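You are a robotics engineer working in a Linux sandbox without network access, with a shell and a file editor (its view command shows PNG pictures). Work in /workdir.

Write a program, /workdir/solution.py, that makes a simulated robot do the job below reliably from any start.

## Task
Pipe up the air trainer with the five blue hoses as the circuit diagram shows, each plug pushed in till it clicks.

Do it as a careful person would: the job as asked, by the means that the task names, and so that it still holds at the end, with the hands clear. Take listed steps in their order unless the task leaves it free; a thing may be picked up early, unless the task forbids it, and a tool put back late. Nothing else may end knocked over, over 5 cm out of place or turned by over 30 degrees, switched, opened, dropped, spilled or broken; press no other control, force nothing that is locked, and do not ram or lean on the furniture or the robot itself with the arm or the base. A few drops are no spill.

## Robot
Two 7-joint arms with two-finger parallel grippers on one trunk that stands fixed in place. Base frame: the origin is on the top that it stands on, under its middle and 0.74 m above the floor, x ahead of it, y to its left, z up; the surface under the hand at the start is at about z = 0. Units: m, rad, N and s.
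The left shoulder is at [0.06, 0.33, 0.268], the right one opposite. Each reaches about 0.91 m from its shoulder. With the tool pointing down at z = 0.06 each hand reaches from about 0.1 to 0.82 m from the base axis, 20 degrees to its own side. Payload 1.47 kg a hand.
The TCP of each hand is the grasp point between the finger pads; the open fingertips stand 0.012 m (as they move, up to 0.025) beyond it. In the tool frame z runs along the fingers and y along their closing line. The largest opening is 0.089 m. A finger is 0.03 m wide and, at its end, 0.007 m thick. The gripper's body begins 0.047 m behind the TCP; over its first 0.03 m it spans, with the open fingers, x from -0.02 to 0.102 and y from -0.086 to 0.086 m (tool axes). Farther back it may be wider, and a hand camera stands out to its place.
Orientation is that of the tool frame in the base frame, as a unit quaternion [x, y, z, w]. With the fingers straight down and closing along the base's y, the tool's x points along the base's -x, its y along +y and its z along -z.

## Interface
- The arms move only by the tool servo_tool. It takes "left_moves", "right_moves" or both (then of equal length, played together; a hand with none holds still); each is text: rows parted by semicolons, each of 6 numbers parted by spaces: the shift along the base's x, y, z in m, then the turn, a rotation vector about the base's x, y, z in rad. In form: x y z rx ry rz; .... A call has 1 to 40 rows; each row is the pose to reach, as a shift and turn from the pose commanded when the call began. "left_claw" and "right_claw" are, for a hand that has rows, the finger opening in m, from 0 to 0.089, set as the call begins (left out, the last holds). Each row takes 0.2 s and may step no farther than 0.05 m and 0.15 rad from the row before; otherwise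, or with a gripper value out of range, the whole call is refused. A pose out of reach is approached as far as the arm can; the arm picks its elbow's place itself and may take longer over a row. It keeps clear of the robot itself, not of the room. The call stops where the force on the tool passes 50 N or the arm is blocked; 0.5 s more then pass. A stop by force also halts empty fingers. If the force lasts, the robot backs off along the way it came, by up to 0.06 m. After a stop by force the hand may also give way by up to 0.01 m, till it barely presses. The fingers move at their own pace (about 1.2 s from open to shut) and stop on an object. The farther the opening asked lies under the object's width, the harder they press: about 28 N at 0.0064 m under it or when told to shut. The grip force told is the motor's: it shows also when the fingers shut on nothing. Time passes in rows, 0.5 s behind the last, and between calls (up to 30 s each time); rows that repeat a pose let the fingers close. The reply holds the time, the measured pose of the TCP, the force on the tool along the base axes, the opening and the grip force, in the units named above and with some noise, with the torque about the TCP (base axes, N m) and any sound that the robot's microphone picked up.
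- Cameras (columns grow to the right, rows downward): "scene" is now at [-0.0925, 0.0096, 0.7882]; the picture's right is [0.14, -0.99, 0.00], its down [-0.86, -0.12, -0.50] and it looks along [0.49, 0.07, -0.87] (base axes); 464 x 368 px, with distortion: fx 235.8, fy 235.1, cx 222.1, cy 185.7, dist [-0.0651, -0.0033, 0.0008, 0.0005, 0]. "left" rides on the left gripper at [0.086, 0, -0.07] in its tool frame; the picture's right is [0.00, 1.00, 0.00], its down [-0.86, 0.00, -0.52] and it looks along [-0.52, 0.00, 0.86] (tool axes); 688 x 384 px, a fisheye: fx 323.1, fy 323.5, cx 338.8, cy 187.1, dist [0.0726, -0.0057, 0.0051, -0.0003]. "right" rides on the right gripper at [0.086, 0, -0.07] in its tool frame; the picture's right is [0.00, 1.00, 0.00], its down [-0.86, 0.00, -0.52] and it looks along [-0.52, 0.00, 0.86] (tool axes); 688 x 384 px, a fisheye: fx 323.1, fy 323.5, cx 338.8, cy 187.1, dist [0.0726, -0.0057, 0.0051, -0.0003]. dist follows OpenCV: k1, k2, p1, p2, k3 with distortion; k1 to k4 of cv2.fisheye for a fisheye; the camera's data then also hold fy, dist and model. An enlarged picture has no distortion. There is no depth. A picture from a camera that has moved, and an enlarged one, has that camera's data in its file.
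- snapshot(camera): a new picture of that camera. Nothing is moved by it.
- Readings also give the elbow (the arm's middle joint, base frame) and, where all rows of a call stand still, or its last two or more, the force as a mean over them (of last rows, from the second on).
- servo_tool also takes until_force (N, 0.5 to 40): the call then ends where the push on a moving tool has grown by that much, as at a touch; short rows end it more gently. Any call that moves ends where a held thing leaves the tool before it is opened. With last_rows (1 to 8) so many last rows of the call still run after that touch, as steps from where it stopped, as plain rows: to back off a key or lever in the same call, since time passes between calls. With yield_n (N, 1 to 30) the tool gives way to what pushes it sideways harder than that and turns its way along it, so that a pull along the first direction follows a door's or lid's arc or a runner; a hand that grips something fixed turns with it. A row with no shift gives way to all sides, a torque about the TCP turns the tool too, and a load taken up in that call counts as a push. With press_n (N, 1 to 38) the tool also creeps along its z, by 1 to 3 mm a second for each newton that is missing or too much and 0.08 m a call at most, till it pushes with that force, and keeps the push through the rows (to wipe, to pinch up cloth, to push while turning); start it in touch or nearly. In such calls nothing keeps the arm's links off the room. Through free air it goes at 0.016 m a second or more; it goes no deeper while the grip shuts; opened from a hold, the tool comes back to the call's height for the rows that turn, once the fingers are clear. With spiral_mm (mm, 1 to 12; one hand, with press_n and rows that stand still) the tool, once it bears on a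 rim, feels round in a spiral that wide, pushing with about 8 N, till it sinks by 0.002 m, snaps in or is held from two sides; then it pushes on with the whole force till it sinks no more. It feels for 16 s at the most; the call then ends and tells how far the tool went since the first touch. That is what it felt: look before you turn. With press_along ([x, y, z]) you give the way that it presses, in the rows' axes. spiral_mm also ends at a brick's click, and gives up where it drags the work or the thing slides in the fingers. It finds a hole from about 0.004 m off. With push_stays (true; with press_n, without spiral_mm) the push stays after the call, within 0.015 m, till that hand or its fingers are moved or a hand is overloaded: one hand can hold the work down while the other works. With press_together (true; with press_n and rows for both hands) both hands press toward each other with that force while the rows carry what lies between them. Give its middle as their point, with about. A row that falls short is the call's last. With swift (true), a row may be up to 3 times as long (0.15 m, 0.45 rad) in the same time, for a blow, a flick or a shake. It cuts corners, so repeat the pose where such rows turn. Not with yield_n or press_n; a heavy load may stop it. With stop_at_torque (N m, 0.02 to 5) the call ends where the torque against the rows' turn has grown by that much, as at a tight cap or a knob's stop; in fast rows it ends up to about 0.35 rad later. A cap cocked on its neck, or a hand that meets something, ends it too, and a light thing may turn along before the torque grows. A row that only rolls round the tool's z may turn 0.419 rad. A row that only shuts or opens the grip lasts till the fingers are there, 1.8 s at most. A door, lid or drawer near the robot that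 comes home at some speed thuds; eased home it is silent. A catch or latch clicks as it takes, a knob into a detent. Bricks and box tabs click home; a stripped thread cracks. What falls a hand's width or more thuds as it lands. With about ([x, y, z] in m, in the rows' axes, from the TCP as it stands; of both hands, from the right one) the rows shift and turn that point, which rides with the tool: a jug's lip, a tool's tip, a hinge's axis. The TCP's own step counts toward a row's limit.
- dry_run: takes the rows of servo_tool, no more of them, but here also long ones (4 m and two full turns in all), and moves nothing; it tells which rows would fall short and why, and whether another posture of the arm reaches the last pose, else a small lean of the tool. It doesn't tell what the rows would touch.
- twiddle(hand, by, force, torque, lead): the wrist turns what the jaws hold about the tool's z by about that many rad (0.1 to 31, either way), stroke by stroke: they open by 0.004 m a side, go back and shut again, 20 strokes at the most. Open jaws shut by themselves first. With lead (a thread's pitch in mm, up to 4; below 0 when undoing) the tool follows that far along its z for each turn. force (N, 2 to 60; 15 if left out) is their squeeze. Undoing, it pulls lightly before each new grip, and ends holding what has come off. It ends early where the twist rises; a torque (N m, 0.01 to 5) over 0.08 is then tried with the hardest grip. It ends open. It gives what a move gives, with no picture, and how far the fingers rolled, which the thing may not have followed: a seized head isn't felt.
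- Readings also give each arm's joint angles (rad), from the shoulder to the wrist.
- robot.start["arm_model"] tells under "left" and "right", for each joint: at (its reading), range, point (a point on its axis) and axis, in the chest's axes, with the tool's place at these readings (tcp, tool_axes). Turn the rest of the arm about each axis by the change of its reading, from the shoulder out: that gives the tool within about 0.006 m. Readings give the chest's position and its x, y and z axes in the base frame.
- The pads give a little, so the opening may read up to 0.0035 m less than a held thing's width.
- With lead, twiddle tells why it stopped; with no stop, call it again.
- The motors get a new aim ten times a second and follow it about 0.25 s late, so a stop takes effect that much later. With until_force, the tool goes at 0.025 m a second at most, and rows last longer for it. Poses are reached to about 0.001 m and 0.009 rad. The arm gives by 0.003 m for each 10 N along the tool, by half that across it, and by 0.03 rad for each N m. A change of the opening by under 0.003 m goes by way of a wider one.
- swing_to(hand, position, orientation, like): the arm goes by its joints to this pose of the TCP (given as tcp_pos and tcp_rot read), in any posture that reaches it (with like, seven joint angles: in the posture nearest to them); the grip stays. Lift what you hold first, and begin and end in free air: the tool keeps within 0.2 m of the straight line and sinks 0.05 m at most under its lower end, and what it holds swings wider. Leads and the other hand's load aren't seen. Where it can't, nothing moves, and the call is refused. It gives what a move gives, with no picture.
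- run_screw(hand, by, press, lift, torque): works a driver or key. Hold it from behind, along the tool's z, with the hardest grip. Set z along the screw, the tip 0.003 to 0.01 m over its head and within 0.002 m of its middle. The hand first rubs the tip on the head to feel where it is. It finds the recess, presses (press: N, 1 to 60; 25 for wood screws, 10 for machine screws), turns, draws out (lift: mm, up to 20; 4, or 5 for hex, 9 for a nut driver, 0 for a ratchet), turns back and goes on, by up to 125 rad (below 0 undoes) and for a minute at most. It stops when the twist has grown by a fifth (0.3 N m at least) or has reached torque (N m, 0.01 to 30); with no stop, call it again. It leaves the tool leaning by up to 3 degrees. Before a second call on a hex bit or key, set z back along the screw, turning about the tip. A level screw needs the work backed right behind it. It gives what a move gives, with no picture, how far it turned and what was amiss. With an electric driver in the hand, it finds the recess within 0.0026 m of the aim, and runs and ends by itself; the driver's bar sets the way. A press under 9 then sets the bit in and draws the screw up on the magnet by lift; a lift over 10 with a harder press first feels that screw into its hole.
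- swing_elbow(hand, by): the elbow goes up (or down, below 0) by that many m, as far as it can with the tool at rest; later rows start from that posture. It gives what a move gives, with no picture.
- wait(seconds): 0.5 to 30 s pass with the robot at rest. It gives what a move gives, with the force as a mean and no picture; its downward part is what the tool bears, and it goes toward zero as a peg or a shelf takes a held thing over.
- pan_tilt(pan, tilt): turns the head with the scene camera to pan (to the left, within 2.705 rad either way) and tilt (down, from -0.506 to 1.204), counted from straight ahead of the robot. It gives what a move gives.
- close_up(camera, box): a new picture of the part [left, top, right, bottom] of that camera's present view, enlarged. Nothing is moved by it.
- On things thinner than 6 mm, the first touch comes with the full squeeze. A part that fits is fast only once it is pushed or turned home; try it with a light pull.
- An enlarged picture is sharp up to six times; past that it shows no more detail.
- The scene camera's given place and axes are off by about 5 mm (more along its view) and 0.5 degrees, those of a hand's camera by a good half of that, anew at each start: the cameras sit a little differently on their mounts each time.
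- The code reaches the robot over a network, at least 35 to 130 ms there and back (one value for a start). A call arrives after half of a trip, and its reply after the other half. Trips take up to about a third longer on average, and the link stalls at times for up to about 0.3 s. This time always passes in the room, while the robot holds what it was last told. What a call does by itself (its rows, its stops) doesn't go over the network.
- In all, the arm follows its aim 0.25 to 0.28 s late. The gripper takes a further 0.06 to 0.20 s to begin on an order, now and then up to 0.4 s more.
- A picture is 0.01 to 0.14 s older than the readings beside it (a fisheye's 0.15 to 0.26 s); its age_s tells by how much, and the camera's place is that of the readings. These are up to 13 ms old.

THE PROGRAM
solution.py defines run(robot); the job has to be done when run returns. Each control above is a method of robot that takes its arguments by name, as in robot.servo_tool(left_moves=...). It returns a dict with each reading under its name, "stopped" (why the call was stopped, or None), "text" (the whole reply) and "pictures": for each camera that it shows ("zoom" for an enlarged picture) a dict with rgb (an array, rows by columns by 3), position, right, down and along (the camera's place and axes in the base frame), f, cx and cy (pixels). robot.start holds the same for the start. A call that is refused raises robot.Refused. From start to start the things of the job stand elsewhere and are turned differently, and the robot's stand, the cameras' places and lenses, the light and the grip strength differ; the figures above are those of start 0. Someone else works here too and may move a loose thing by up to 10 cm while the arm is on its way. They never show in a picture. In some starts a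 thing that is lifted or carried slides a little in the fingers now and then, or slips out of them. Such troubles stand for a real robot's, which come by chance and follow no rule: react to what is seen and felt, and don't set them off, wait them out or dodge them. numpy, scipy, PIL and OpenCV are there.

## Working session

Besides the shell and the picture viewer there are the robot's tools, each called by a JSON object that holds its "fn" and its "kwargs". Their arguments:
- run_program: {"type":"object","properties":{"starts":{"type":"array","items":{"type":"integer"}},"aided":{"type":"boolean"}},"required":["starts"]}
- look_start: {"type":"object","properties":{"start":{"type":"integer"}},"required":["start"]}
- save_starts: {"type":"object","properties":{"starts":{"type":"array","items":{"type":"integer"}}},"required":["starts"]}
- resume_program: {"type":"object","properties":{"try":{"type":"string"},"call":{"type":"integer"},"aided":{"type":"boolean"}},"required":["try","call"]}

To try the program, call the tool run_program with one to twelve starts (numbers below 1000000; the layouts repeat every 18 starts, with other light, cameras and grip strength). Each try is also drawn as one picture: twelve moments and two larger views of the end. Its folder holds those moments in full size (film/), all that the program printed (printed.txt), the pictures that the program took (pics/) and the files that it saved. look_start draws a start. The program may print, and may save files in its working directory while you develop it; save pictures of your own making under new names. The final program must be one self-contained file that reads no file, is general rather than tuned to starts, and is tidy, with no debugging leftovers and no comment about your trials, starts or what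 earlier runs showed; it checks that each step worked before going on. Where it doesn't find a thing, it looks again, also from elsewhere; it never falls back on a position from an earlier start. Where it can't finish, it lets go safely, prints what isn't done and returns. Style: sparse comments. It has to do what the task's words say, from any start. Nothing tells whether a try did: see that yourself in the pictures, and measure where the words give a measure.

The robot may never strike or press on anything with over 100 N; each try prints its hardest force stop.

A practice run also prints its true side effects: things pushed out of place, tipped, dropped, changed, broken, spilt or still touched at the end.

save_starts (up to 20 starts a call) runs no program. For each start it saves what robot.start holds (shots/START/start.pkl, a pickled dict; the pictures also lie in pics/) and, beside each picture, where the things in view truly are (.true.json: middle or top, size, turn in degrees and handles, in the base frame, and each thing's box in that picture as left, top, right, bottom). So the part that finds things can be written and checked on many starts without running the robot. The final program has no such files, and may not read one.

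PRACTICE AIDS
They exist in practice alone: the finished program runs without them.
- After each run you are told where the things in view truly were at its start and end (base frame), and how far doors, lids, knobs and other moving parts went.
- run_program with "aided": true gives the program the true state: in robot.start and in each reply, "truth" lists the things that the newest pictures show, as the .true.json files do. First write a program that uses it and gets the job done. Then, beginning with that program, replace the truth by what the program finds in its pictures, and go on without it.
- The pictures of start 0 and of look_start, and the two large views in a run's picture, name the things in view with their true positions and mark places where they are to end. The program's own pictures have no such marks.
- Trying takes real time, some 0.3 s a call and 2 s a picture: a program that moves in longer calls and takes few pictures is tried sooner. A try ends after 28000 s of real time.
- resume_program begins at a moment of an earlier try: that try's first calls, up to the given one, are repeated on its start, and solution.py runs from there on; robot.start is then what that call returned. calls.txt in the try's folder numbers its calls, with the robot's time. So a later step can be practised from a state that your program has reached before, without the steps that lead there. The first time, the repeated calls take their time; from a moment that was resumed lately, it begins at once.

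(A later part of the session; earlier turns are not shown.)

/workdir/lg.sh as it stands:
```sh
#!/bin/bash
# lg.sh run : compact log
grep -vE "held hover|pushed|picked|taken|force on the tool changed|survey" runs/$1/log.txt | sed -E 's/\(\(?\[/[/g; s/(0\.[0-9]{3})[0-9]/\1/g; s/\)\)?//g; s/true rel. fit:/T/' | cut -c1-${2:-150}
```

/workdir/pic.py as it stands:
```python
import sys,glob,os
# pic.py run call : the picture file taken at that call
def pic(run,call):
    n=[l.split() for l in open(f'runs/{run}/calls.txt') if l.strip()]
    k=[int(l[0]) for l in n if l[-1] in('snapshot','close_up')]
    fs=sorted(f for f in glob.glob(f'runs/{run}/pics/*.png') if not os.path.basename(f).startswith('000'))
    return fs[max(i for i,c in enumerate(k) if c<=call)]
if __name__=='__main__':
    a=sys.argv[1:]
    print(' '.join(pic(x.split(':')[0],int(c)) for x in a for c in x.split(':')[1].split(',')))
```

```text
truly, at the start (base frame, m): air hose middle [0.277, 0.558, 0.003]; hose plug middle [0.173, 0.568, 0.006], turned 75.0 degrees; air hose middle [0.383, 0.511, 0.004]; hose plug middle [0.279, 0.511, 0.006], turned 80.0 degrees; hose plug middle [0.285, 0.547, 0.006], turned 63.0 degrees; air hose middle [0.262, -0.314, 0.003]; hose plug middle [0.177, -0.374, 0.006], turned 116.0 degrees; hose plug middle [0.162, -0.342, 0.006], turned -64.0 degrees; air hose middle [0.366, -0.457, 0.003]; hose plug middle [0.262, -0.451, 0.006], turned 77.0 degrees; hose plug middle [0.27, -0.416, 0.006], turned -103.0 degrees; air hose middle [0.565, -0.358, 0.003]; hose plug middle [0.533, -0.259, 0.006], turned 8.0 degrees; hose plug middle [0.569, -0.254, 0.006], turned -172.0 degrees; circuit diagram middle [0.605, 0.008, 0.133], turned -90.0 degrees; air trainer middle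 [0.302, -0.006, 0.029], turned -88.0 degrees
truly, at the end (base frame, m): air hose middle [0.277, 0.558, 0.003]; hose plug middle [0.173, 0.568, 0.006], turned 75.0 degrees; hose plug middle [0.183, 0.603, 0.006], turned -106.0 degrees; air hose middle [0.383, 0.511, 0.004]; hose plug middle [0.279, 0.511, 0.006], turned 80.0 degrees; hose plug middle [0.285, 0.547, 0.006], turned 63.0 degrees; air hose middle [0.262, -0.314, 0.003]; hose plug middle [0.177, -0.374, 0.006], turned 116.0 degrees; hose plug middle [0.162, -0.342, 0.006], turned -64.0 degrees; air hose middle [0.366, -0.457, 0.003]; hose plug middle [0.262, -0.451, 0.006], turned 77.0 degrees; hose plug middle [0.27, -0.416, 0.006], turned -103.0 degrees; air hose middle [0.273, 0.108, 0.08]; hose plug middle [0.223, 0.079, 0.029], turned -24.0 degrees; hose plug middle [0.247, 0.127, 0.066], turned 38.0 degrees
truly, parts that move: red air button slides from 0 (shut) to 3 (open) mm: -0 at the start, -0 to -0 on the way, -0 at the end
Trying again: the right hand ended 0.109 m and 0.01 rad short (stopped in row 12 (right hand): the held thing left the tool; the commanded pose is now the measured one).
Trying again: the right hand ended 0.221 m and 0.01 rad short (stopped in row 8 (right hand): the held thing left the tool; the commanded pose is now the measured one).
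Trying again: injected.
Trying again: the hose's loose end is out of reach.
Trying again: there is no room to lay the hose's loose end.
Trying again: there is no room to lay the hose's loose end.
Trying again: there is no room to lay the hose's loose end.
Trying again: there is no room to lay the hose's loose end.
Trying again: the hose's loose end is out of reach.
Trying again: the hose's loose end is out of reach.
Trying again: the hose's loose end is out of reach.
Trying again: the hose's loose end is out of reach.
Trying again: the hose's loose end is out of reach.
Trying again: the hose's loose end is out of reach.
Trying again: the hose's loose end is out of reach.
Trying again: the hose's loose end is out of reach.
Trying again: the hose's loose end is out of reach.
Trying again: the hose's loose end is out of reach.
Trying again: the hose's loose end is out of reach.
Trying again: the hose's loose end is out of reach.
Trying again: the hose's loose end is out of reach.
Trying again: the hose's loose end is out of reach.
Trying again: the hose's loose end is out of reach.
Trying again: the hose's loose end is out of reach.

start 40: the program ran to its end; ended at 3034 s after 1300 calls; force stops 0; side effects: pressed on wallx- with the arm or base; picture: runs/029_start40/film.png
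truly, at the start (base frame, m): air hose middle [0.408, 0.445, 0.003]; hose plug middle [0.308, 0.419, 0.006], turned -83.0 degrees; hose plug middle [0.304, 0.456, 0.006], turned -86.0 degrees; air hose middle [0.366, 0.394, 0.004]; hose plug middle [0.274, 0.344, 0.006], turned 109.0 degrees; hose plug middle [0.263, 0.378, 0.006], turned -69.0 degrees; air hose middle [0.234, -0.582, 0.004]; hose plug middle [0.14, -0.611, 0.006], turned 112.0 degrees; hose plug middle [0.127, -0.578, 0.006], turned -68.0 degrees; air hose middle [0.314, -0.533, 0.003]; hose plug middle [0.226, -0.59, 0.006], turned 114.0 degrees; hose plug middle [0.212, -0.557, 0.006], turned -67.0 degrees; air hose middle [0.491, -0.488, 0.003]; hose plug middle [0.5, -0.384, 0.006], turned -15.0 degrees; circuit diagram middle [0.551, -0.126, 0.133], turned -95.0 degrees; air trainer middle [0.284, -0.088, 0.029], turned -84.0 degrees
truly, at the end (base frame, m): air hose middle [0.269, -0.048, 0.112]; hose plug middle [0.286, -0.103, 0.066], turned 99.0 degrees; hose plug middle [0.271, 0.047, 0.066], turned 38.0 degrees; air hose middle [0.364, 0.029, 0.06]; hose plug middle [0.351, -0.001, 0.066], turned -138.0 degrees; hose plug middle [0.394, 0.024, 0.02], turned 143.0 degrees; air hose middle [0.18, 0.154, 0.021]; hose plug middle [0.257, 0.106, 0.005], turned 81.0 degrees; hose plug middle [0.242, 0.208, 0.006], turned -171.0 degrees; air hose middle [0.251, 0.018, 0.077]; hose plug middle [0.205, -0.045, 0.067], turned -147.0 degrees; hose plug middle [0.221, 0.042, 0.066], turned 65.0 degrees; air hose middle [0.212, -0.031, 0.087]; hose plug middle [0.209, -0.09, 0.067], turned -28.0 degrees; hose plug middle [0.281, -0.053, 0.066], turned -80.0 degrees; red air button middle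 [0.211, -0.155, 0.052], slid to -0.0 (shut 0.0, open 0.003)
truly, parts that move: red air button slides from 0 (shut) to 3 (open) mm: -0 at the start, -0 to -0 on the way, -0 at the end
Trying again: injected.
Trying again: injected.
Trying again: the left arm was stopped (stopped (left hand): the arm was blocked (forearm on something outside); the commanded pose is now the measured one).
Trying again: the left arm was stopped (stopped (left hand): the arm was blocked (forearm on something outside); the commanded pose is now the measured one).
Trying again: the left arm was stopped (stopped (left hand): the arm was blocked (forearm on something outside); the commanded pose is now the measured one).
Trying again: the left hand ended 0.036 m and 0.01 rad short (stopped in row 27 (left hand): the arm was blocked (forearm on something outside); the commanded pose is now the measured one).
Trying again: the left arm was stopped (stopped (left hand): the arm was blocked (forearm on something outside); the commanded pose is now the measured one).
Trying again: the left arm was stopped (stopped (left hand): the arm was blocked; the commanded pose is now the measured one).
Trying again: the left fingers missed the hose.
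Trying again: injected.
Trying again: there is no room to lay the hose's loose end.
Trying again: the plug did not click into main valve A.
Trying again: the left hand ended 0.138 m and 0.00 rad short (stopped in row 30 (left hand): the force on the tool changed by as much as was asked; the commanded pose now lies on the row's line, as far along as the tool got).
Trying again: the left fingers missed the hose.
Trying again: there is no room to lay the hose's loose end.
Trying again: there is no room to lay the hose's loose end.
Trying again: there is no room to lay the hose's loose end.
Trying again: there is no room to lay the hose's loose end.
Trying again: the hose's loose end is out of reach.
Trying again: the hose's loose end is out of reach.
Trying again: the hose's loose end is out of reach.

start 41: the program ran to its end; ended at 3863 s after 1624 calls; force stops 0; side effects: none; picture: runs/029_start41/film.png
truly, at the start (base frame, m): air hose middle [0.438, 0.543, 0.003]; hose plug middle [0.335, 0.527, 0.006], turned 89.0 degrees; hose plug middle [0.335, 0.563, 0.006], turned -91.0 degrees; air hose middle [0.421, 0.468, 0.003]; hose plug middle [0.32, 0.444, 0.006], turned 94.0 degrees; hose plug middle [0.318, 0.48, 0.006], turned -86.0 degrees; air hose middle [0.233, -0.552, 0.003]; hose plug middle [0.13, -0.538, 0.006], turned 72.0 degrees; hose plug middle [0.141, -0.503, 0.006], turned -108.0 degrees; air hose middle [0.415, -0.599, 0.002]; hose plug middle [0.315, -0.585, 0.006], turned 80.0 degrees; hose plug middle [0.32, -0.548, 0.006], turned 72.0 degrees; air hose middle [0.52, -0.367, 0.003]; hose plug middle [0.497, -0.265, 0.006], turned 3.0 degrees; hose plug middle [0.533, -0.264, 0.006], turned -178.0 degrees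; circuit diagram middle [0.56, -0.001, 0.133], turned -91.0 degrees
truly, at the end (base frame, m): air hose middle [0.304, -0.091, 0.087]; hose plug middle [0.344, 0.003, 0.066], turned -52.0 degrees; hose plug middle [0.229, -0.113, 0.066], turned 136.0 degrees; air hose middle [0.253, 0.022, 0.078]; hose plug middle [0.289, 0.078, 0.066], turned -162.0 degrees; hose plug middle [0.244, -0.066, 0.066], turned -55.0 degrees; air hose middle [0.177, 0.084, 0.087]; hose plug middle [0.241, 0.092, 0.066], turned -111.0 degrees; hose plug middle [0.192, 0.019, 0.066], turned 98.0 degrees; air hose middle [0.245, -0.023, 0.074]; hose plug middle [0.259, -0.018, 0.066], turned -168.0 degrees; hose plug middle [0.179, -0.024, 0.066], turned 60.0 degrees; air hose middle [0.345, -0.173, 0.037]; hose plug middle [0.299, -0.14, 0.068], turned -77.0 degrees; hose plug middle [0.395, -0.142, 0.005], turned -34.0 degrees
truly, parts that move: red air button slides from 0 (shut) to 3 (open) mm: -0 at the start, -0 to -0 on the way, -0 at the end
Trying again: injected.
Trying again: injected.
Trying again: injected.
Trying again: the left hand has no free way to [ 0.42 -0.24  0.53].
Trying again: there is no room to lay the hose's loose end.
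Trying again: the right fingers missed the hose.
Trying again: the right fingers missed the hose.
Trying again: there is no room to lay the hose's loose end.
Trying again: there is no room to lay the hose's loose end.
Trying again: there is no room to lay the hose's loose end.
Trying again: there is no room to lay the hose's loose end.
Trying again: there is no room to lay the hose's loose end.
Trying again: the hose's loose end is out of reach.
Trying again: there is no room to lay the hose's loose end.
Trying again: the hose's loose end is out of reach.
Trying again: there is no room to lay the hose's loose end.
Trying again: the hose's loose end is out of reach.
Trying again: the hose's loose end is out of reach.
Trying again: the hose's loose end is out of reach.
Trying again: the hose's loose end is out of reach.

start 42: the program ran to its end; ended at 3066 s after 1349 calls; force stops 0; side effects: none; picture: runs/029_start42/film.png
truly, at the start (base frame, m): air hose middle [0.319, 0.478, 0.003]; hose plug middle [0.222, 0.439, 0.006], turned 102.0 degrees; hose plug middle [0.215, 0.474, 0.006], turned -78.0 degrees; air hose middle [0.443, 0.41, 0.003]; hose plug middle [0.345, 0.374, 0.006], turned 100.0 degrees; hose plug middle [0.338, 0.41, 0.006], turned -80.0 degrees; air hose middle [0.312, -0.506, 0.005]; hose plug middle [0.194, -0.5, 0.006], turned 81.0 degrees; hose plug middle [0.235, -0.456, 0.006], turned 78.0 degrees; air hose middle [0.347, -0.524, 0.003]; hose plug middle [0.263, -0.584, 0.006], turned 115.0 degrees; hose plug middle [0.247, -0.552, 0.006], turned 106.0 degrees; air hose middle [0.534, -0.491, 0.003]; hose plug middle [0.525, -0.387, 0.006], turned -5.0 degrees; hose plug middle [0.561, -0.39, 0.006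], turned 175.0 degrees; air trainer middle [0.285, -0.053, 0.029], turned -87.0 degrees
truly, at the end (base frame, m): air hose middle [0.319, 0.478, 0.003]; hose plug middle [0.222, 0.439, 0.006], turned 102.0 degrees; hose plug middle [0.215, 0.474, 0.006], turned -78.0 degrees; air hose middle [0.348, -0.056, 0.069]; hose plug middle [0.289, -0.117, 0.066], turned -63.0 degrees; hose plug middle [0.357, 0.031, 0.066], turned -26.0 degrees; air hose middle [0.319, 0.062, 0.063]; hose plug middle [0.279, 0.082, 0.067], turned 24.0 degrees; hose plug middle [0.306, 0.131, 0.013], turned -54.0 degrees; air hose middle [0.237, 0.04, 0.072]; hose plug middle [0.208, -0.006, 0.066], turned -99.0 degrees; hose plug middle [0.229, 0.08, 0.066], turned 38.0 degrees; air hose middle [0.229, 0.008, 0.084]; hose plug middle [0.284, -0.018, 0.066], turned 81.0 degrees; hose plug middle [0.21, -0.051, 0.066], turned -55.0 degrees
truly, parts that move: red air button slides from 0 (shut) to 3 (open) mm: -0 at the start, -0 to -0 on the way, -0 at the end
Trying again: injected.
Trying again: the plug did not pass from hand to hand.
Trying again: injected.
Trying again: there is no room to lay the hose's loose end.
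Trying again: there is no room to lay the hose's loose end.
Trying again: the hose's loose end is out of reach.
Trying again: the hose's loose end is out of reach.
Trying again: the hose's loose end is out of reach.
Trying again: the hose's loose end is out of reach.
Trying again: the hose's loose end is out of reach.
Trying again: the hose's loose end is out of reach.
Trying again: the hose's loose end is out of reach.
Trying again: the hose's loose end is out of reach.
Trying again: the hose's loose end is out of reach.
Trying again: the hose's loose end is out of reach.
Trying again: the hose's loose end is out of reach.
Trying again: the hose's loose end is out of reach.
Trying again: the hose's loose end is out of reach.
Trying again: the hose's loose end is out of reach.
Trying again: the hose's loose end is out of reach.

start 43: the program ran to its end; ended at 3330 s after 1352 calls; force stops 0; side effects: none; picture: runs/029_start43/film.png
truly, at the start (base frame, m): air hose middle [0.221, 0.47, 0.003]; hose plug middle [0.128, 0.518, 0.006], turned 55.0 degrees; hose plug middle [0.15, 0.547, 0.006], turned 52.0 degrees; air hose middle [0.273, 0.466, 0.005]; hose plug middle [0.18, 0.424, 0.006], turned -75.0 degrees; hose plug middle [0.167, 0.455, 0.006], turned 90.0 degrees; air hose middle [0.184, -0.449, 0.003]; air hose middle [0.185, -0.579, 0.003]; air hose middle [0.461, -0.398, 0.003]; hose plug middle [0.453, -0.295, 0.006], turned -5.0 degrees; hose plug middle [0.489, -0.298, 0.006], turned 174.0 degrees; circuit diagram middle [0.503, -0.039, 0.133], turned -88.0 degrees
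truly, at the end (base frame, m): air hose middle [0.221, 0.47, 0.003]; hose plug middle [0.128, 0.518, 0.006], turned 55.0 degrees; hose plug middle [0.15, 0.547, 0.006], turned 52.0 degrees; air hose middle [0.273, 0.466, 0.005]; hose plug middle [0.18, 0.424, 0.006], turned -75.0 degrees; hose plug middle [0.167, 0.455, 0.006], turned 90.0 degrees; air hose middle [0.257, -0.104, 0.046]; hose plug middle [0.204, -0.008, 0.066], turned -96.0 degrees; hose plug middle [0.227, -0.212, 0.008], turned 134.0 degrees; air hose middle [0.164, -0.001, 0.072]; hose plug middle [0.134, 0.025, 0.066], turned -43.0 degrees; hose plug middle [0.213, 0.042, 0.066], turned 147.0 degrees; air hose middle [0.14, 0.067, 0.085]; hose plug middle [0.18, 0.149, 0.067], turned 40.0 degrees; hose plug middle [0.141, 0.07, 0.066], turned 169.0 degrees
truly, parts that move: red air button slides from 0 (shut) to 3 (open) mm: -0 at the start, -0 to -0 on the way, -0 at the end
Trying again: injected.
Trying again: injected.
Trying again: the left fingers missed the hose.
Trying again: there is no room to lay the hose's loose end.
Trying again: the left fingers missed the hose.
Trying again: the left fingers missed the hose.
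Trying again: there is no room to lay the hose's loose end.
Trying again: there is no room to lay the hose's loose end.
Trying again: the hose's loose end is out of reach.
Trying again: the left hand ended 0.049 m and 0.01 rad short (stopped in row 4 (left hand): the force on the tool changed by as much as was asked; the commanded pose now lies on the row's line, as far along as the tool got).
Trying again: the left hand ended 0.048 m and 0.00 rad short (stopped in row 4 (left hand): the force on the tool changed by as much as was asked; the commanded pose now lies on the row's line, as far along as the tool got).
Trying again: the hose's loose end is out of reach.
Trying again: the hose's loose end is out of reach.
Trying again: there is no room to lay the hose's loose end.
Trying again: the hose's loose end is out of reach.
Trying again: there is no room to lay the hose's loose end.
Trying again: the left fingers missed the hose.
Trying again: there is no room to lay the hose's loose end.
Trying again: the plug has come out of supply P1.
Trying again: the hose's loose end is out of reach.
Trying again: the hose's loose end is out of reach.
Trying again: the hose's loose end is out of reach.

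start 44: the program ran to its end; ended at 2416 s after 1074 calls; force stops 0; side effects: none; picture: runs/029_start44/film.png
truly, at the start (base frame, m): air hose middle [0.397, 0.512, 0.003]; hose plug middle [0.293, 0.511, 0.006], turned -101.0 degrees; hose plug middle [0.299, 0.547, 0.006], turned -100.0 degrees; air hose middle [0.25, 0.499, 0.003]; hose plug middle [0.166, 0.489, 0.006], turned 118.0 degrees; hose plug middle [0.149, 0.521, 0.006], turned -63.0 degrees; air hose middle [0.232, -0.457, 0.003]; hose plug middle [0.13, -0.475, 0.006], turned 90.0 degrees; hose plug middle [0.13, -0.439, 0.006], turned -90.0 degrees; air hose middle [0.377, -0.591, 0.003]; hose plug middle [0.273, -0.588, 0.006], turned 78.0 degrees; hose plug middle [0.281, -0.552, 0.006], turned 79.0 degrees; air hose middle [0.432, -0.411, 0.003]; hose plug middle [0.441, -0.307, 0.006], turned -15.0 degrees; hose plug middle [0.476, -0.317, 0.006], turned 165.0 degrees; circuit diagram middle [0.503, 0.025, 0.133], turned -85.0 degrees
truly, at the end (base frame, m): air hose middle [0.397, 0.512, 0.003]; hose plug middle [0.293, 0.511, 0.006], turned -101.0 degrees; hose plug middle [0.299, 0.547, 0.006], turned -100.0 degrees; air hose middle [0.25, 0.499, 0.003]; hose plug middle [0.166, 0.489, 0.006], turned 118.0 degrees; hose plug middle [0.149, 0.521, 0.006], turned -63.0 degrees; air hose middle [0.232, -0.457, 0.003]; hose plug middle [0.13, -0.475, 0.006], turned 90.0 degrees; hose plug middle [0.13, -0.439, 0.006], turned -90.0 degrees; air hose middle [0.145, 0.076, 0.086]; hose plug middle [0.151, 0.163, 0.066], turned 45.0 degrees; hose plug middle [0.138, 0.076, 0.066], turned 158.0 degrees; air hose middle [0.257, -0.015, 0.057]; hose plug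 middle [0.266, -0.152, 0.008], turned -61.0 degrees; hose plug middle [0.214, 0.071, 0.066], turned 63.0 degrees
truly, parts that move: red air button slides from 0 (shut) to 3 (open) mm: -0 at the start, -0 to -0 on the way, -0 at the end
Trying again: the left hand ended 0.002 m and 0.00 rad short (stopped in row 7 (left hand): the held thing left the tool; the commanded pose is now the measured one).
Trying again: injected.
Trying again: there is no room to lay the hose's loose end.
Trying again: the hose's loose end is out of reach.
Trying again: the hose's loose end is out of reach.
Trying again: the hose's loose end is out of reach.
Trying again: the hose's loose end is out of reach.
Trying again: the hose's loose end is out of reach.
Trying again: the hose's loose end is out of reach.
Trying again: the hose's loose end is out of reach.
Trying again: the hose's loose end is out of reach.
Trying again: the hose's loose end is out of reach.
Trying again: the hose's loose end is out of reach.
Trying again: the hose's loose end is out of reach.
Trying again: the hose's loose end is out of reach.
Trying again: the hose's loose end is out of reach.
Trying again: the hose's loose end is out of reach.
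Trying again: the hose's loose end is out of reach.
Trying again: the hose's loose end is out of reach.
Trying again: the hose's loose end is out of reach.
Trying again: the hose's loose end is out of reach.
Trying again: the hose's loose end is out of reach.
Trying again: the hose's loose end is out of reach.

start 45: the program ran to its end; ended at 3059 s after 1222 calls; force stops 0; side effects: none; picture: runs/029_start45/film.png
truly, at the start (base frame, m): air hose middle [0.385, 0.604, 0.003]; hose plug middle [0.288, 0.565, 0.006], turned 102.0 degrees; hose plug middle [0.281, 0.6, 0.006], turned -78.0 degrees; air hose middle [0.325, 0.514, 0.003]; hose plug middle [0.221, 0.51, 0.006], turned 82.0 degrees; hose plug middle [0.226, 0.546, 0.006], turned -98.0 degrees; air hose middle [0.243, -0.445, 0.008]; hose plug middle [0.139, -0.432, 0.006], turned 70.0 degrees; hose plug middle [0.151, -0.398, 0.006], turned 71.0 degrees; air hose middle [0.326, -0.414, 0.003]; hose plug middle [0.234, -0.462, 0.006], turned 107.0 degrees; hose plug middle [0.223, -0.428, 0.006], turned -77.0 degrees; air hose middle [0.54, -0.346, 0.003]; hose plug middle [0.512, -0.246, 0.006], turned 6.0 degrees; hose plug middle [0.548, -0.242, 0.006], turned -174.0 degrees; circuit diagram middle [0.55, 0.012, 0.133], turned -93.0 degrees
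truly, at the end (base frame, m): air hose middle [0.385, 0.604, 0.003]; hose plug middle [0.288, 0.565, 0.006], turned 102.0 degrees; hose plug middle [0.281, 0.6, 0.006], turned -78.0 degrees; air hose middle [0.325, 0.514, 0.003]; hose plug middle [0.221, 0.51, 0.006], turned 82.0 degrees; hose plug middle [0.226, 0.546, 0.006], turned -98.0 degrees; air hose middle [0.243, -0.445, 0.008]; hose plug middle [0.139, -0.432, 0.006], turned 70.0 degrees; hose plug middle [0.151, -0.398, 0.006], turned 71.0 degrees; air hose middle [0.326, -0.414, 0.003]; hose plug middle [0.234, -0.462, 0.006], turned 107.0 degrees; hose plug middle [0.223, -0.428, 0.006], turned -77.0 degrees; air hose middle [0.189, 0.16, 0.069]; hose plug middle [0.213, 0.191, 0.067], turned 36.0 degrees; hose plug middle [0.232, 0.147, 0.028], turned 145.0 degrees
truly, parts that move: red air button slides from 0 (shut) to 3 (open) mm: -0 at the start, -0 to -0 on the way, -0 at the end
Trying again: injected.
Trying again: the left fingers missed the hose.
Trying again: there is no room to lay the hose's loose end.
Trying again: there is no room to lay the hose's loose end.
Trying again: there is no room to lay the hose's loose end.
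Trying again: there is no room to lay the hose's loose end.
Trying again: the left fingers missed the hose.
Trying again: there is no room to lay the hose's loose end.
Trying again: there is no room to lay the hose's loose end.
Trying again: there is no room to lay the hose's loose end.
Trying again: there is no room to lay the hose's loose end.
Trying again: there is no room to lay the hose's loose end.
Trying again: there is no room to lay the hose's loose end.
Trying again: there is no room to lay the hose's loose end.
Trying again: there is no room to lay the hose's loose end.
Trying again: there is no room to lay the hose's loose end.
Trying again: there is no room to lay the hose's loose end.
Trying again: there is no room to lay the hose's loose end.
Trying again: there is no room to lay the hose's loose end.
Trying again: there is no room to lay the hose's loose end.
Trying again: there is no room to lay the hose's loose end.
Trying again: there is no room to lay the hose's loose end.
Trying again: there is no room to lay the hose's loose end.
Trying again: there is no room to lay the hose's loose end.

start 46: the program ran to its end; ended at 3343 s after 1354 calls; force stops 0; side effects: none; picture: runs/029_start46/film.png
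truly, at the start (base frame, m): air hose middle [0.472, 0.588, 0.004]; hose plug middle [0.372, 0.562, 0.006], turned -79.0 degrees; hose plug middle [0.368, 0.597, 0.006], turned -85.0 degrees; air hose middle [0.37, 0.542, 0.003]; hose plug middle [0.277, 0.497, 0.006], turned 106.0 degrees; hose plug middle [0.267, 0.532, 0.006], turned -74.0 degrees; air hose middle [0.415, -0.361, 0.003]; hose plug middle [0.34, -0.434, 0.006], turned 125.0 degrees; hose plug middle [0.32, -0.404, 0.006], turned -56.0 degrees; air hose middle [0.327, -0.47, 0.003]; hose plug middle [0.243, -0.52, 0.006], turned 127.0 degrees; hose plug middle [0.222, -0.491, 0.006], turned -54.0 degrees; air hose middle [0.546, -0.398, 0.003]; hose plug middle [0.51, -0.3, 0.006], turned 10.0 degrees; hose plug middle [0.546, -0.294, 0.006], turned -170.0 degrees; circuit diagram middle [0.617, 0.021, 0.133], turned -90.0 degrees
truly, at the end (base frame, m): air hose middle [0.472, 0.588, 0.004]; hose plug middle [0.372, 0.562, 0.006], turned -79.0 degrees; hose plug middle [0.368, 0.597, 0.006], turned -85.0 degrees; air hose middle [0.37, 0.542, 0.003]; hose plug middle [0.277, 0.497, 0.006], turned 106.0 degrees; hose plug middle [0.267, 0.532, 0.006], turned -74.0 degrees; air hose middle [0.238, 0.16, 0.068]; hose plug middle [0.207, 0.193, 0.024], turned -78.0 degrees; hose plug middle [0.224, 0.166, 0.067], turned 9.0 degrees; air hose middle [0.326, -0.469, 0.003]; hose plug middle [0.243, -0.52, 0.006], turned 127.0 degrees; hose plug middle [0.222, -0.491, 0.006], turned -53.0 degrees; air hose middle [0.546, -0.398, 0.003]; hose plug middle [0.51, -0.3, 0.006], turned 10.0 degrees; hose plug middle [0.546, -0.294, 0.006], turned -170.0 degrees
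truly, parts that move: red air button slides from 0 (shut) to 3 (open) mm: -0 at the start, -0 to -0 on the way, -0 at the end
Trying again: injected.
Trying again: there is no room to lay the hose's loose end.
Trying again: there is no room to lay the hose's loose end.
Trying again: there is no room to lay the hose's loose end.
Trying again: there is no room to lay the hose's loose end.
Trying again: there is no room to lay the hose's loose end.
Trying again: there is no room to lay the hose's loose end.
Trying again: there is no room to lay the hose's loose end.
Trying again: there is no room to lay the hose's loose end.
Trying again: there is no room to lay the hose's loose end.
Trying again: there is no room to lay the hose's loose end.
Trying again: there is no room to lay the hose's loose end.
Trying again: there is no room to lay the hose's loose end.
Trying again: there is no room to lay the hose's loose end.
Trying again: there is no room to lay the hose's loose end.
Trying again: the left fingers missed the hose.
Trying again: the left fingers missed the hose.
Trying again: there is no room to lay the hose's loose end.
Trying again: there is no room to lay the hose's loose end.
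Trying again: there is no room to lay the hose's loose end.
Trying again: there is no room to lay the hose's loose end.
Trying again: there is no room to lay the hose's loose end.
Trying again: there is no room to lay the hose's loose end.
Trying again: there is no room to lay the hose's loose end.

start 47: the program ran to its end; ended at 2210 s after 988 calls; force stops 0; side effects: none; picture: runs/029_start47/film.png
truly, at the start (base frame, m): air hose middle [0.23, 0.491, 0.003]; hose plug middle [0.128, 0.516, 0.006], turned 67.0 degrees; hose plug middle [0.143, 0.549, 0.006], turned -113.0 degrees; air hose middle [0.331, 0.431, 0.004]; hose plug middle [0.228, 0.442, 0.006], turned 74.0 degrees; hose plug middle [0.238, 0.476, 0.006], turned 54.0 degrees; air hose middle [0.285, -0.386, 0.003]; hose plug middle [0.192, -0.432, 0.006], turned 106.0 degrees; hose plug middle [0.181, -0.397, 0.006], turned -74.0 degrees; air hose middle [0.3, -0.544, 0.003]; hose plug middle [0.202, -0.51, 0.006], turned 61.0 degrees; hose plug middle [0.219, -0.479, 0.006], turned -119.0 degrees; air hose middle [0.503, -0.399, 0.003]; hose plug middle [0.521, -0.296, 0.006], turned -20.0 degrees; hose plug middle [0.555, -0.308, 0.006], turned 160.0 degrees; circuit diagram middle [0.557, -0.013, 0.133], turned -88.0 degrees
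truly, at the end (base frame, m): air hose middle [0.23, 0.491, 0.003]; hose plug middle [0.128, 0.516, 0.006], turned 67.0 degrees; hose plug middle [0.143, 0.549, 0.006], turned -113.0 degrees; air hose middle [0.331, 0.431, 0.004]; hose plug middle [0.228, 0.442, 0.006], turned 74.0 degrees; hose plug middle [0.238, 0.476, 0.006], turned 54.0 degrees; air hose middle [0.285, -0.386, 0.003]; hose plug middle [0.192, -0.432, 0.006], turned 106.0 degrees; hose plug middle [0.181, -0.397, 0.006], turned -74.0 degrees; air hose middle [0.188, 0.058, 0.046]; hose plug middle [0.24, 0.014, 0.066], turned 68.0 degrees; hose plug middle [0.099, 0.05, 0.007], turned 4.0 degrees; air hose middle [0.23, 0.099, 0.086]; hose plug middle [0.174, 0.054, 0.066], turned -140.0 degrees; hose plug middle [0.227, 0.125, 0.066], turned 40.0 degrees
truly, parts that move: red air button slides from 0 (shut) to 3 (open) mm: -0 at the start, -0 to -0 on the way, -0 at the end
Trying again: injected.
Trying again: the hose's loose end is out of reach.
Trying again: the hose's loose end is out of reach.
Trying again: the hose's loose end is out of reach.
Trying again: the hose's loose end is out of reach.
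Trying again: the hose's loose end is out of reach.
Trying again: the hose's loose end is out of reach.
Trying again: the hose's loose end is out of reach.
Trying again: the hose's loose end is out of reach.
Trying again: the hose's loose end is out of reach.
Trying again: the hose's loose end is out of reach.
Trying again: the hose's loose end is out of reach.
Trying again: the hose's loose end is out of reach.
Trying again: the hose's loose end is out of reach.
Trying again: the hose's loose end is out of reach.
Trying again: the hose's loose end is out of reach.
Trying again: the hose's loose end is out of reach.
Trying again: the hose's loose end is out of reach.
Trying again: the hose's loose end is out of reach.
Trying again: the hose's loose end is out of reach.
Trying again: the hose's loose end is out of reach.
Trying again: the hose's loose end is out of reach.
Trying again: the hose's loose end is out of reach.
```

```bash
cd /workdir && for s in 36 39 44 47; do echo == $s; bash lg.sh 029_start$s 170 | grep -vE "scan|held|snap|approach|insert|pick " | head -34; done
```

```text
== 36
#66 INJECT first [0.305 0.061 0.510]
#67     servo_tool 114.5 None (heard: thud, thud
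#69 TROUBLE injected
#107 inspect 10  set(
#107 stray (69, [0.334 0.052 0.066], [0.333 0.086 0.049]
#107 pinch Strand right [0.474 0.064 0.052] [0. 0. -1.] 0.456 0.200
#115 lane [0.41 -0.231 0.] 180. 0.09
#170 loose end (0.026
#170 pinch Loose left [0.223 0.431 0.028] [0.001 -0.295 -0.955] 2.8 0.061
#178 TROUBLE there is no room to lay the hose's loose end
#189 loose end (0.154
#192 loose end (0.154
#224 inspect 10  set(
#224 traced 69 [0.248 0.326 0.007] [14.3199 18.2789 -1.1044], 81, 90.
#227 loose end (
#230 loose end (
#230 pinch Strand left [0.230 0.299 0.035] [-0.173 -0.239 -0.955] 1.1937 0.057
#238 TROUBLE there is no room to lay the hose's loose end
#248 loose end (0.014
#280 inspect 10  set(
#280 traced 5 [0.25 0.247 0.105] [-0.990 0.845 -39.6716], 2, 90.
#280 TROUBLE the hose's loose end is out of reach
#314 inspect 10  set(
#314 traced 59 [0.237 0.290 0.016] [23.1986 30.839 -8.6191], 77, 90.
#317 loose end (0.04
#317 pinch Strand right [0.178 0.247 0.043] [0. 0. -1.] 3.3965 0.150
#318 refused swing_to it found no way there; nothing moved
#320 refused swing_to it found no way there; nothing moved
#320 TROUBLE the right hand has no free way to [0.18 0.25 0.12]
#329 loose end (0.040
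#361 inspect 10  set(
#361 traced 5 [0.250 0.247 0.105] [-1.5388 0.820 -39.6704], 2, 90.
#361 TROUBLE the hose's loose end is out of reach
#395 inspect 10  set(
== 39
#40 pinch Loose right [0.577 -0.431 0.024] [0. 0. -1.] 0. 0.191
#48 lane [0.56 -0.366 0.] 150. 0.09
#141 loose end (0.008
#168 INJECT second [0.240 0.018 0.197]
#169     servo_tool 350.1 None (heard: thud
#171 TROUBLE injected
#180 loose end (
#183 loose end (
#215 inspect 10  set(
#215 traced 69 [0.178 0.061 0.012] [-0.42 -25.3856 -4.6072], 75, 90.
#218 loose end (0.026
#218 TROUBLE the hose's loose end is out of reach
#227 loose end (0.026
#259 inspect 10  set(
#259 traced 68 [0.180 0.061 0.015] [-2.1453 -25.6453 -7.7779], 75, 90.
#259 pinch Strand left [0.317 0.079 0.040] [0. 0. -1.] 3.0686 0.190
#266 TROUBLE there is no room to lay the hose's loose end
#276 loose end (0.011
#308 inspect 10  set(
#308 traced 68 [0.173 0.082 0.008] [2.0236 -28.7797 -1.7134], 78, 90.
#308 pinch Strand left [0.184 0.099 0.039] [0. 0. -1.] 0.279 0.053
#316 TROUBLE there is no room to lay the hose's loose end
#327 loose end (
#330 loose end (
#362 inspect 10  set(
#362 traced 69 [0.204 0.101 0.024] [9.3188 -22.7104 -0.102], 90, 90.
#362 pinch Strand left [0.260 0.097 0.074] [0. 0. -1.] 1.5969 0.121
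#369 TROUBLE there is no room to lay the hose's loose end
#408 inspect 10  set(
#408 traced 63 [0.219 0.154 0.034] [-21.7342 -43.8447 -10.394], 90, 90.
#408 pinch Strand left [0.226 0.150 0.074] [-0.168 0.242 -0.955] 1.9077 0.070
#415 TROUBLE there is no room to lay the hose's loose end
#454 inspect 10  set(
#454 traced 4 [0.249 0.130 0.100] [-2.7352 -3.499 -34.2952], 2, 90.
== 44
#79 loose end (0.007
#96 loose end (0.016
#181 loose end (0.013
#208 INJECT second [0.183 0.062 0.150]
#211 TROUBLE injected
#220 loose end (
#223 loose end (
#255 inspect 10  set(
#255 traced 64 [0.166 0.139 0.026] [-8.7809 -42.78 -2.4773], 90, 90.
#255 pinch Strand left [0.202 0.136 0.070] [0. 0. -1.] 1.4389 0.092
#263 lay beside left -1.3 0.179
#273 loose end (
#276 loose end (
#309 inspect 10  set(
#309 traced 66 [0.278 -0.089 0.021] [32.3869 -20.611 2.8393], 90, 90.
#309 pinch Strand right [0.289 -0.052 0.074] [-0.171 -0.241 -0.955] 2.2233 0.089
#317 TROUBLE there is no room to lay the hose's loose end
#357 inspect 10  set(
#357 traced 69 [0.246 0.004 0.036] [21.8197 -5.469 -7.0614], 63, 90.
#357 pinch Strand right [0.246 0.023 0.085] [0. 0. -1.] 0.918 0.071
#365 lay beside right 1.1 0.199
#375 loose end (0.058
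#375 pinch Loose left [0.294 0.253 0.024] [0. 0. -1.] 1. 0.055
#385 lay beside left -1.3 0.22
#395 loose end (0.032
#428 inspect 10  set(
#428 traced 26 [0.278 0.022 0.055] [-64.4991 48.7239 10.350], 0, 90.
#428 TROUBLE the hose's loose end is out of reach
#462 inspect 10  set(
#462 traced 26 [0.278 0.023 0.057] [-64.2537 48.0441 8.7044], 0, 90.
#462 TROUBLE the hose's loose end is out of reach
#496 inspect 10  set(
#496 traced 28 [0.279 0.016 0.049] [-65.292 54.1381 16.4932], 0, 90.
#496 TROUBLE the hose's loose end is out of reach
== 47
#40 pinch Loose right [0.478 -0.466 0.024] [0. 0. -1.] 0. 0.191
#48 lane [0.47 -0.468 0.] 90. 0.09
#98 loose end (0.006
#129 SNAG 0 [0.177 0.052 0.157] [0.2 -0.2 -1.6] [0.01 0.03 -0.05]
#143 pinch Loose right [0.364 -0.554 0.024] [0. 0. -1.] 0.25 0.166
#151 lane [0.5 -0.348 0.] 300. 0.09
#202 loose end (0.015
#227 INJECT second [0.150 0.045 0.190]
#228     servo_tool 489. None (heard: thud
#230 TROUBLE injected
#239 loose end (0.328
#242 loose end (
#274 inspect 10  set(
#274 traced 43 [0.161 0.091 0.020] [12.473 -37.8028 45.6263], 1, 90.
#274 TROUBLE the hose's loose end is out of reach
#308 inspect 10  set(
#308 traced 43 [0.159 0.089 0.022] [14.2275 -35.9121 43.4653], 1, 90.
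#308 TROUBLE the hose's loose end is out of reach
#342 inspect 10  set(
#342 traced 42 [0.161 0.092 0.021] [12.3199 -38.4901 44.775], 1, 90.
#342 TROUBLE the hose's loose end is out of reach
#376 inspect 10  set(
#376 traced 43 [0.162 0.093 0.019] [11.231 -39.4159 46.4383], 1, 90.
#376 TROUBLE the hose's loose end is out of reach
#410 inspect 10  set(
#410 traced 43 [0.160 0.091 0.021] [13.3572 -37.1952 44.6366], 1, 90.
#410 TROUBLE the hose's loose end is out of reach
#444 inspect 10  set(
#444 traced 42 [0.161 0.091 0.021] [12.6288 -37.8625 44.9114], 1, 90.
#444 TROUBLE the hose's loose end is out of reach
#478 inspect 10  set(
#478 traced 42 [0.163 0.094 0.021] [10.322 -40.283 44.7887], 1, 90.
#478 TROUBLE the hose's loose end is out of reach
#512 inspect 10  set(
```

```bash
cd /workdir && for f in runs/02[3-9]*/log.txt; do n=$(grep -c "held thing left" $f); if [ $n -gt 0 ]; then echo "== $f"; grep -B4 -A1 "held thing left" $f | grep -v TROUBLE | cut -c1-130 | sed -E 's/stopped in row/row/'; fi; done | head -150
```

```text
== runs/024_start10/log.txt
#403 insert main valve B True [-0.0008 0.0011 0.0072] [2.6 1.9 -0.8]
#409 loose end 1 0.221 -0.6199
#413 pick right [0.4719 -0.2379] (([0.4721 -0.2395], -88.1059, False))
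#416 picked 0.0118 0.0003 [0.0323 -0.0824 -0.2]
#417     servo_tool 790.8 row 7 (right hand): the held thing left the tool; the comma ()
#425 loose end 1 0.2169 -0.6989
== runs/024_start13/log.txt
#150 insert main valve X True [-0. 0.0015 0.0078] [-0.8 -0.7 -0.2]
#156 loose end 1 0.2523 -0.3239
#160 pick left [0.3185 0.3748] (([0.3178 0.3743], 71.945, False))
#163 picked 0.0103 0.0012 [-0.553 -0.5371 -0.1]
#164     servo_tool 320.4 row 7 (left hand): the held thing left the tool; the comman ()
#172 loose end 1 0.2468 -0.4424
== runs/024_start4/log.txt
#231 scan right 123 (([0.1528 -0.6039], -140, 70, 0), ([0.4506 -0.4276], 28, 70, 0))
#235 scan left 467 (([0.3048 0.4561], -177, 69, 0), ([0.2636 0.3782], -160, 70, 0), ([0.2749 0.3448], -162, 70, 0), ([0.3086 0.419
#239 pick left [0.3086 0.4195] (([0.3074 0.4192], -177.4267, False))
#242 picked 0.0103 0.0012 [-0.8273 0.7125 -0.5]
#243     servo_tool 500.1 row 10 (left hand): the held thing left the tool; the comma (heard: thud)
#251 scan left 445 (([0.3042 0.4571], -179, 78, 0), ([0.2633 0.3787], -160, 70, 0), ([0.2743 0.3456], -162, 75, 0), ([0.2985 0.411
== runs/027_start14/log.txt
#117 scan left 290 (([0.413 0.3799], -179, 68, 1), ([0.2389 0.3967], 151, 69, 0), ([0.2564 0.4282], 150, 69, 0), ([0.4136 0.3445],
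#121 scan right 267 (([0.5493 -0.3354], 96, 69, 0), ([0.2314 -0.6284], -173, 35, 0), ([0.5138 -0.3405], 96, 69, 0), ([0.2362 -0.59
#125 pick right [0.5493 -0.3354] (([0.5485 -0.333], 99.1851, False))
#128 picked 0.0105 0.0004 [0.3258 0.1734 0.1]
#129     servo_tool 240.5 row 10 (right hand): the held thing left the tool; the comm ()
#136 scan left 290 (([0.2562 0.4288], 150, 69, 0), ([0.4128 0.3807], -180, 68, 1), ([0.4137 0.3442], -178, 68, 1), ([0.2385 0.3974
== runs/027_start19/log.txt
#89 insert supply P2 True [-0.0001 -0.0001 0.0079] [-0.6 0. 0.9]
#95 loose end 1 0.2535 -0.2067
#99 pick left [0.4143 0.3151] (([0.4151 0.3153], 26.3511, False))
#102 picked 0.0121 0.0011 [1.0706 -0.5877 -0.1]
#103     servo_tool 219.4 row 7 (left hand): the held thing left the tool; the comman ()
#110 loose end 1 0.255 -0.3274
--
#172 lane [0.35 -0.2899 0.] 330. 0.09
#183 scan right 262 (([0.3339 -0.3069], 145, 69, 1), ([0.4093 -0.2506], 135, 69, 0), ([0.1478 -0.4969], 167, 70, 0), ([0.1425 -0.5
#187 pick right [0.4093 -0.2506] (([0.4087 -0.2486], 134.6704, False))
#190 picked 0.0107 0.0009 [0.1369 0.7247 -0.2]
#191     servo_tool 403.1 row 8 (right hand): the held thing left the tool; the comma ()
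#198 scan left 294 (([0.2547 0.5557], 165, 52, 1), ([0.3219 0.4612], -177, 69, 0), ([0.2451 0.5212], 164, 82, 0), ([0.3235 0.4251]
== runs/027_start4/log.txt
#221 lane [0.32 -0.5378 0.] 90. 0.09
#232 scan right 100 (([0.2659 -0.5445], -97, 18, 0), ([0.3891 -0.5421], -79, 35, 0))
#236 pick right [0.2659 -0.5445] (([0.2648 -0.5455], -97.9048, False))
#239 picked 0.0103 0.001 [0.4239 -0.1967 -0.1]
#240     servo_tool 467.8 row 10 (right hand): the held thing left the tool; the comm (heard: thud)
#247 scan right 100 (([0.2316 -0.5428], -111, 18, 0), ([0.3889 -0.5421], -70, 33, 0))
== runs/027_start6/log.txt
#202 scan right 134 (([0.2217 -0.4631], 144, 34, 0), ([0.1949 -0.5084], 169, 35, 0))
#202 pinch right [0.3264 -0.54 0.0248] [0. 0. -1.] 1.6 0.1323
#207 picked 0.0039 0.0033 [-0.1138 -0.2551 -2.8]
#209 lane [0.47 -0.4125 0.] 330. 0.09
#210     swing_to 410.1 stopped (right hand): the held thing left the tool; the commanded pose (heard: thud, thud)
#217 scan left 290 (([0.3377 0.4103], -170, 69, 0), ([0.2219 0.4397], -168, 69, 0), ([0.2146 0.4748], -168, 69, 0), ([0.3446 0.373
== runs/029_start38/log.txt
#1549 stray (69, [0.2759 0.1101 0.0068], [0.2311 0.2091 0.0025])
#1549 pinch Strand left [0.2694 0.257 0.0281] [-0.2669 -0.1268 -0.9553] 1.1182 0.1974
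#1553     servo_tool 3640.7 row 6 (left hand): the force on the tool changed by as much ()
#1554 picked 0.0039 0.0032 [-0.0831 -0.1244 -3.1256]
#1555     servo_tool 3643.8 row 5 (left hand): the held thing left the tool; the comman ()
#1557 lane [0.38 0.3952 0.] 150. 0.09
== runs/029_start39/log.txt
#48 lane [0.56 -0.3661 0.] 150. 0.09
#59 scan right 378 (([0.271 -0.4171], 168, 69, 0), ([0.1794 -0.3745], -154, 37, 0), ([0.1635 -0.342], -155, 20, 0), ([0.263 -0.452
#63 pick right [0.5286 -0.4254] (([0.5289 -0.4256], -39.5078, False))
#66 picked 0.0102 0.0005 [0.3363 0.25 -0.4]
#67     servo_tool 143.8 row 12 (right hand): the held thing left the tool; the comm (heard: thud)
#76 scan left 302 (([0.1844 0.6034], 164, 70, 0), ([0.1746 0.5689], 163, 70, 0), ([0.2857 0.5473], 171, 69, 1), ([0.2793 0.5124], 
#80 scan right 381 (([0.2712 -0.4167], 168, 69, 0), ([0.2629 -0.452], 168, 69, 0), ([0.1791 -0.3743], -154, 37, 0), ([0.1636 -0.34
#84 pick right [0.5582 -0.4346] (([0.5568 -0.4342], -19.7874, False))
#87 picked 0.0103 0.0011 [-0.1294 -1.5236 -0.1]
#88     servo_tool 191.8 row 8 (right hand): the held thing left the tool; the comma ()
#97 scan left 296 (([0.1846 0.603], 164, 70, 0), ([0.2858 0.5471], 171, 69, 1), ([0.1749 0.5682], 164, 69, 0), ([0.2794 0.512], 17
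== runs/029_start44/log.txt
#73 insert supply P2 True [0.0006 -0.0006 0.0085] [-0.2 1.8 0.8]
#79 loose end (0.0072)
#83 pick left [0.3298 0.3462] (([0.3305 0.3457], 52.1803, False))
#86 picked 0.0118 0.0015 [1.3064 1.3449 0.1]
#87     servo_tool 164. row 7 (left hand): the held thing left the tool; the comman ()
#96 loose end (0.0166)
```

```bash
cd /workdir && ls runs | sed -E 's/_start.*//' | uniq -c | xargs; ls runs | grep -E "^02[3-9]" | xargs; cat sim0.py; cat t14.py
```

```text
1 002 1 003 1 004 1 005 1 006 1 007 2 008 2 009 1 010 4 011 1 012 1 013 1 014 1 015 1 016 1 017 3 018 6 019 1 020 1 021 1 022 1 023 12 024 1 025 1 026 12 027 1 028 12 029
023_start0 024_start0 024_start10 024_start12 024_start13 024_start16 024_start17 024_start2 024_start3 024_start4 024_start7 024_start8 024_start9 025_start4 026_start3 027_start11 027_start12 027_start14 027_start15 027_start17 027_start19 027_start23 027_start26 027_start27 027_start3 027_start4 027_start6 028_start19 029_start36 029_start37 029_start38 029_start39 029_start40 029_start41 029_start42 029_start43 029_start44 029_start45 029_start46 029_start47
import pickle,time,json,glob
for f in sorted(glob.glob('src/[a-e]_*.py')): exec(open(f).read())
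class R: pass
def truth(s):
    T={}
    out=[]
    for c in ('scene','left','right'):
        for t in json.load(open(f'shots/{s}/pics/000_{c}.true.json'))['things']:
            if not any(o['name']==t['name'] and o['centre']==t['centre'] for o in out): out.append(t)
    return out
def setup(s):
    r=R(); r.start=pickle.load(open(f'shots/{s}/start.pkl','rb'))
    job=Job(r); m=job.room=Room(find_table(View(r.start['pictures']['scene']))); job.readings=dict(r.start)
    th=truth(s)
    b=[t for t in th if t['name']=='air trainer']
    c=[t for t in th if t['name']=='circuit diagram']
    mid=(m.left+m.right)/2
    m.board=flat_pose(*b[0]['centre'][:2],wrap(np.radians(b[0]['yaw']+90))) if b else find_board(View(r.start['pictures']['scene']),(0.3,mid),least=4)
    m.card=flat_pose(c[0]['centre'][0]-0.0945,c[0]['centre'][1],0) if c else flat_pose(m.far-0.23,mid,0)
    for a in job.arms.values(): put(a,job.home(a))
    return job,th
def put(a,T,q=None):
    q=a.chain.posture(T) if q is None else q
    a.job.readings[a.name+'_joint angles']=q; a.job.readings[a.name+'_tcp_pos']=T[:3,3]; a.job.readings[a.name+'_tcp_rot']=Rotation.from_matrix(T[:3,:3]).as_quat()

from PIL import Image
from pic import pic
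import re,os
def load(path):
    path=path[:-4]; d=json.load(open(path+'.json')); d['rgb']=np.asarray(Image.open(path+'.png').convert('RGB')); return d
def hovers(pattern):
    for d in sorted(glob.glob(f'runs/{pattern}')):
        run=os.path.basename(d)
        for l in open(d+'/log.txt'):
            m=re.match(r'#(\d+) pick (\w+) \[(\S+) (\S+)\]',l)
            if m: yield run,int(m[1]),np.array([float(m[3]),float(m[4])])
import sys
exec(open('sim0.py').read())
np.set_printoptions(precision=3,suppress=True,linewidth=200)
for f in sys.argv[1:]:
    d=pickle.load(open(f,'rb')); views=[View(*v) for v in d['views']]
    ports=dict(zip(PORTS,port_points(d['board'])))
    th=Thicket(views); plugs=np.array([t['centre'] for t in d['truth'] if t['name']=='hose plug'])
    ims=[v.rgb.copy() for v in views]; out=[]; cs=[]
    t0=time.time()
    out.append(str({k for k in ports if not th.is_open(ports[k])}^d['plugged']))
    for a,b in d['wiring']:
        if {a,b}<=d['plugged']:
            n=len(th.known); th.learn(ports[a],ports[b]); out.append(len(th.known)-n)
    cs.append(th.known)
    t1=time.time()
    if d['anchor']:
        c=th.leaving(ports[d['anchor']]); cs.append(c)
        end=c[0]+unit(c[0]-c[2])*0.02
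        loose=plugs[np.min(np.linalg.norm(plugs[:,None]-(port_points(d['board'])+UP*0.008),axis=2),1)>0.005]
        out.append(f"ANCHOR {d['anchor']} {len(c)} {np.linalg.norm(loose-end,axis=1).min()*1000:.0f}")
    s=th.stray(d['board']); out.append(f"stray {None if s is None else len(s)}")
    if s is not None and d['anchor']: out.append(f"on anchor hose {np.mean(cKDTree(c).query(s)[0]<0.005):.2f}")
    for c,col in zip(cs,[(255,0,0),(255,255,0)]):
        for im,v in zip(ims,views):
            for x in v.project(c): cv2.circle(im,tuple(int(y) for y in np.round(x)),1,col,-1)
    print(f.split('/')[1][4:],f.split('_')[-1],len(views),*out,round(t1-t0),round(time.time()-t1),flush=True)
while len(ims)%2: ims.append(ims[0]*0)
Image.fromarray(np.vstack([np.hstack(ims[i:i+2]) for i in range(0,len(ims),2)])).save('tmp/a.png')
```

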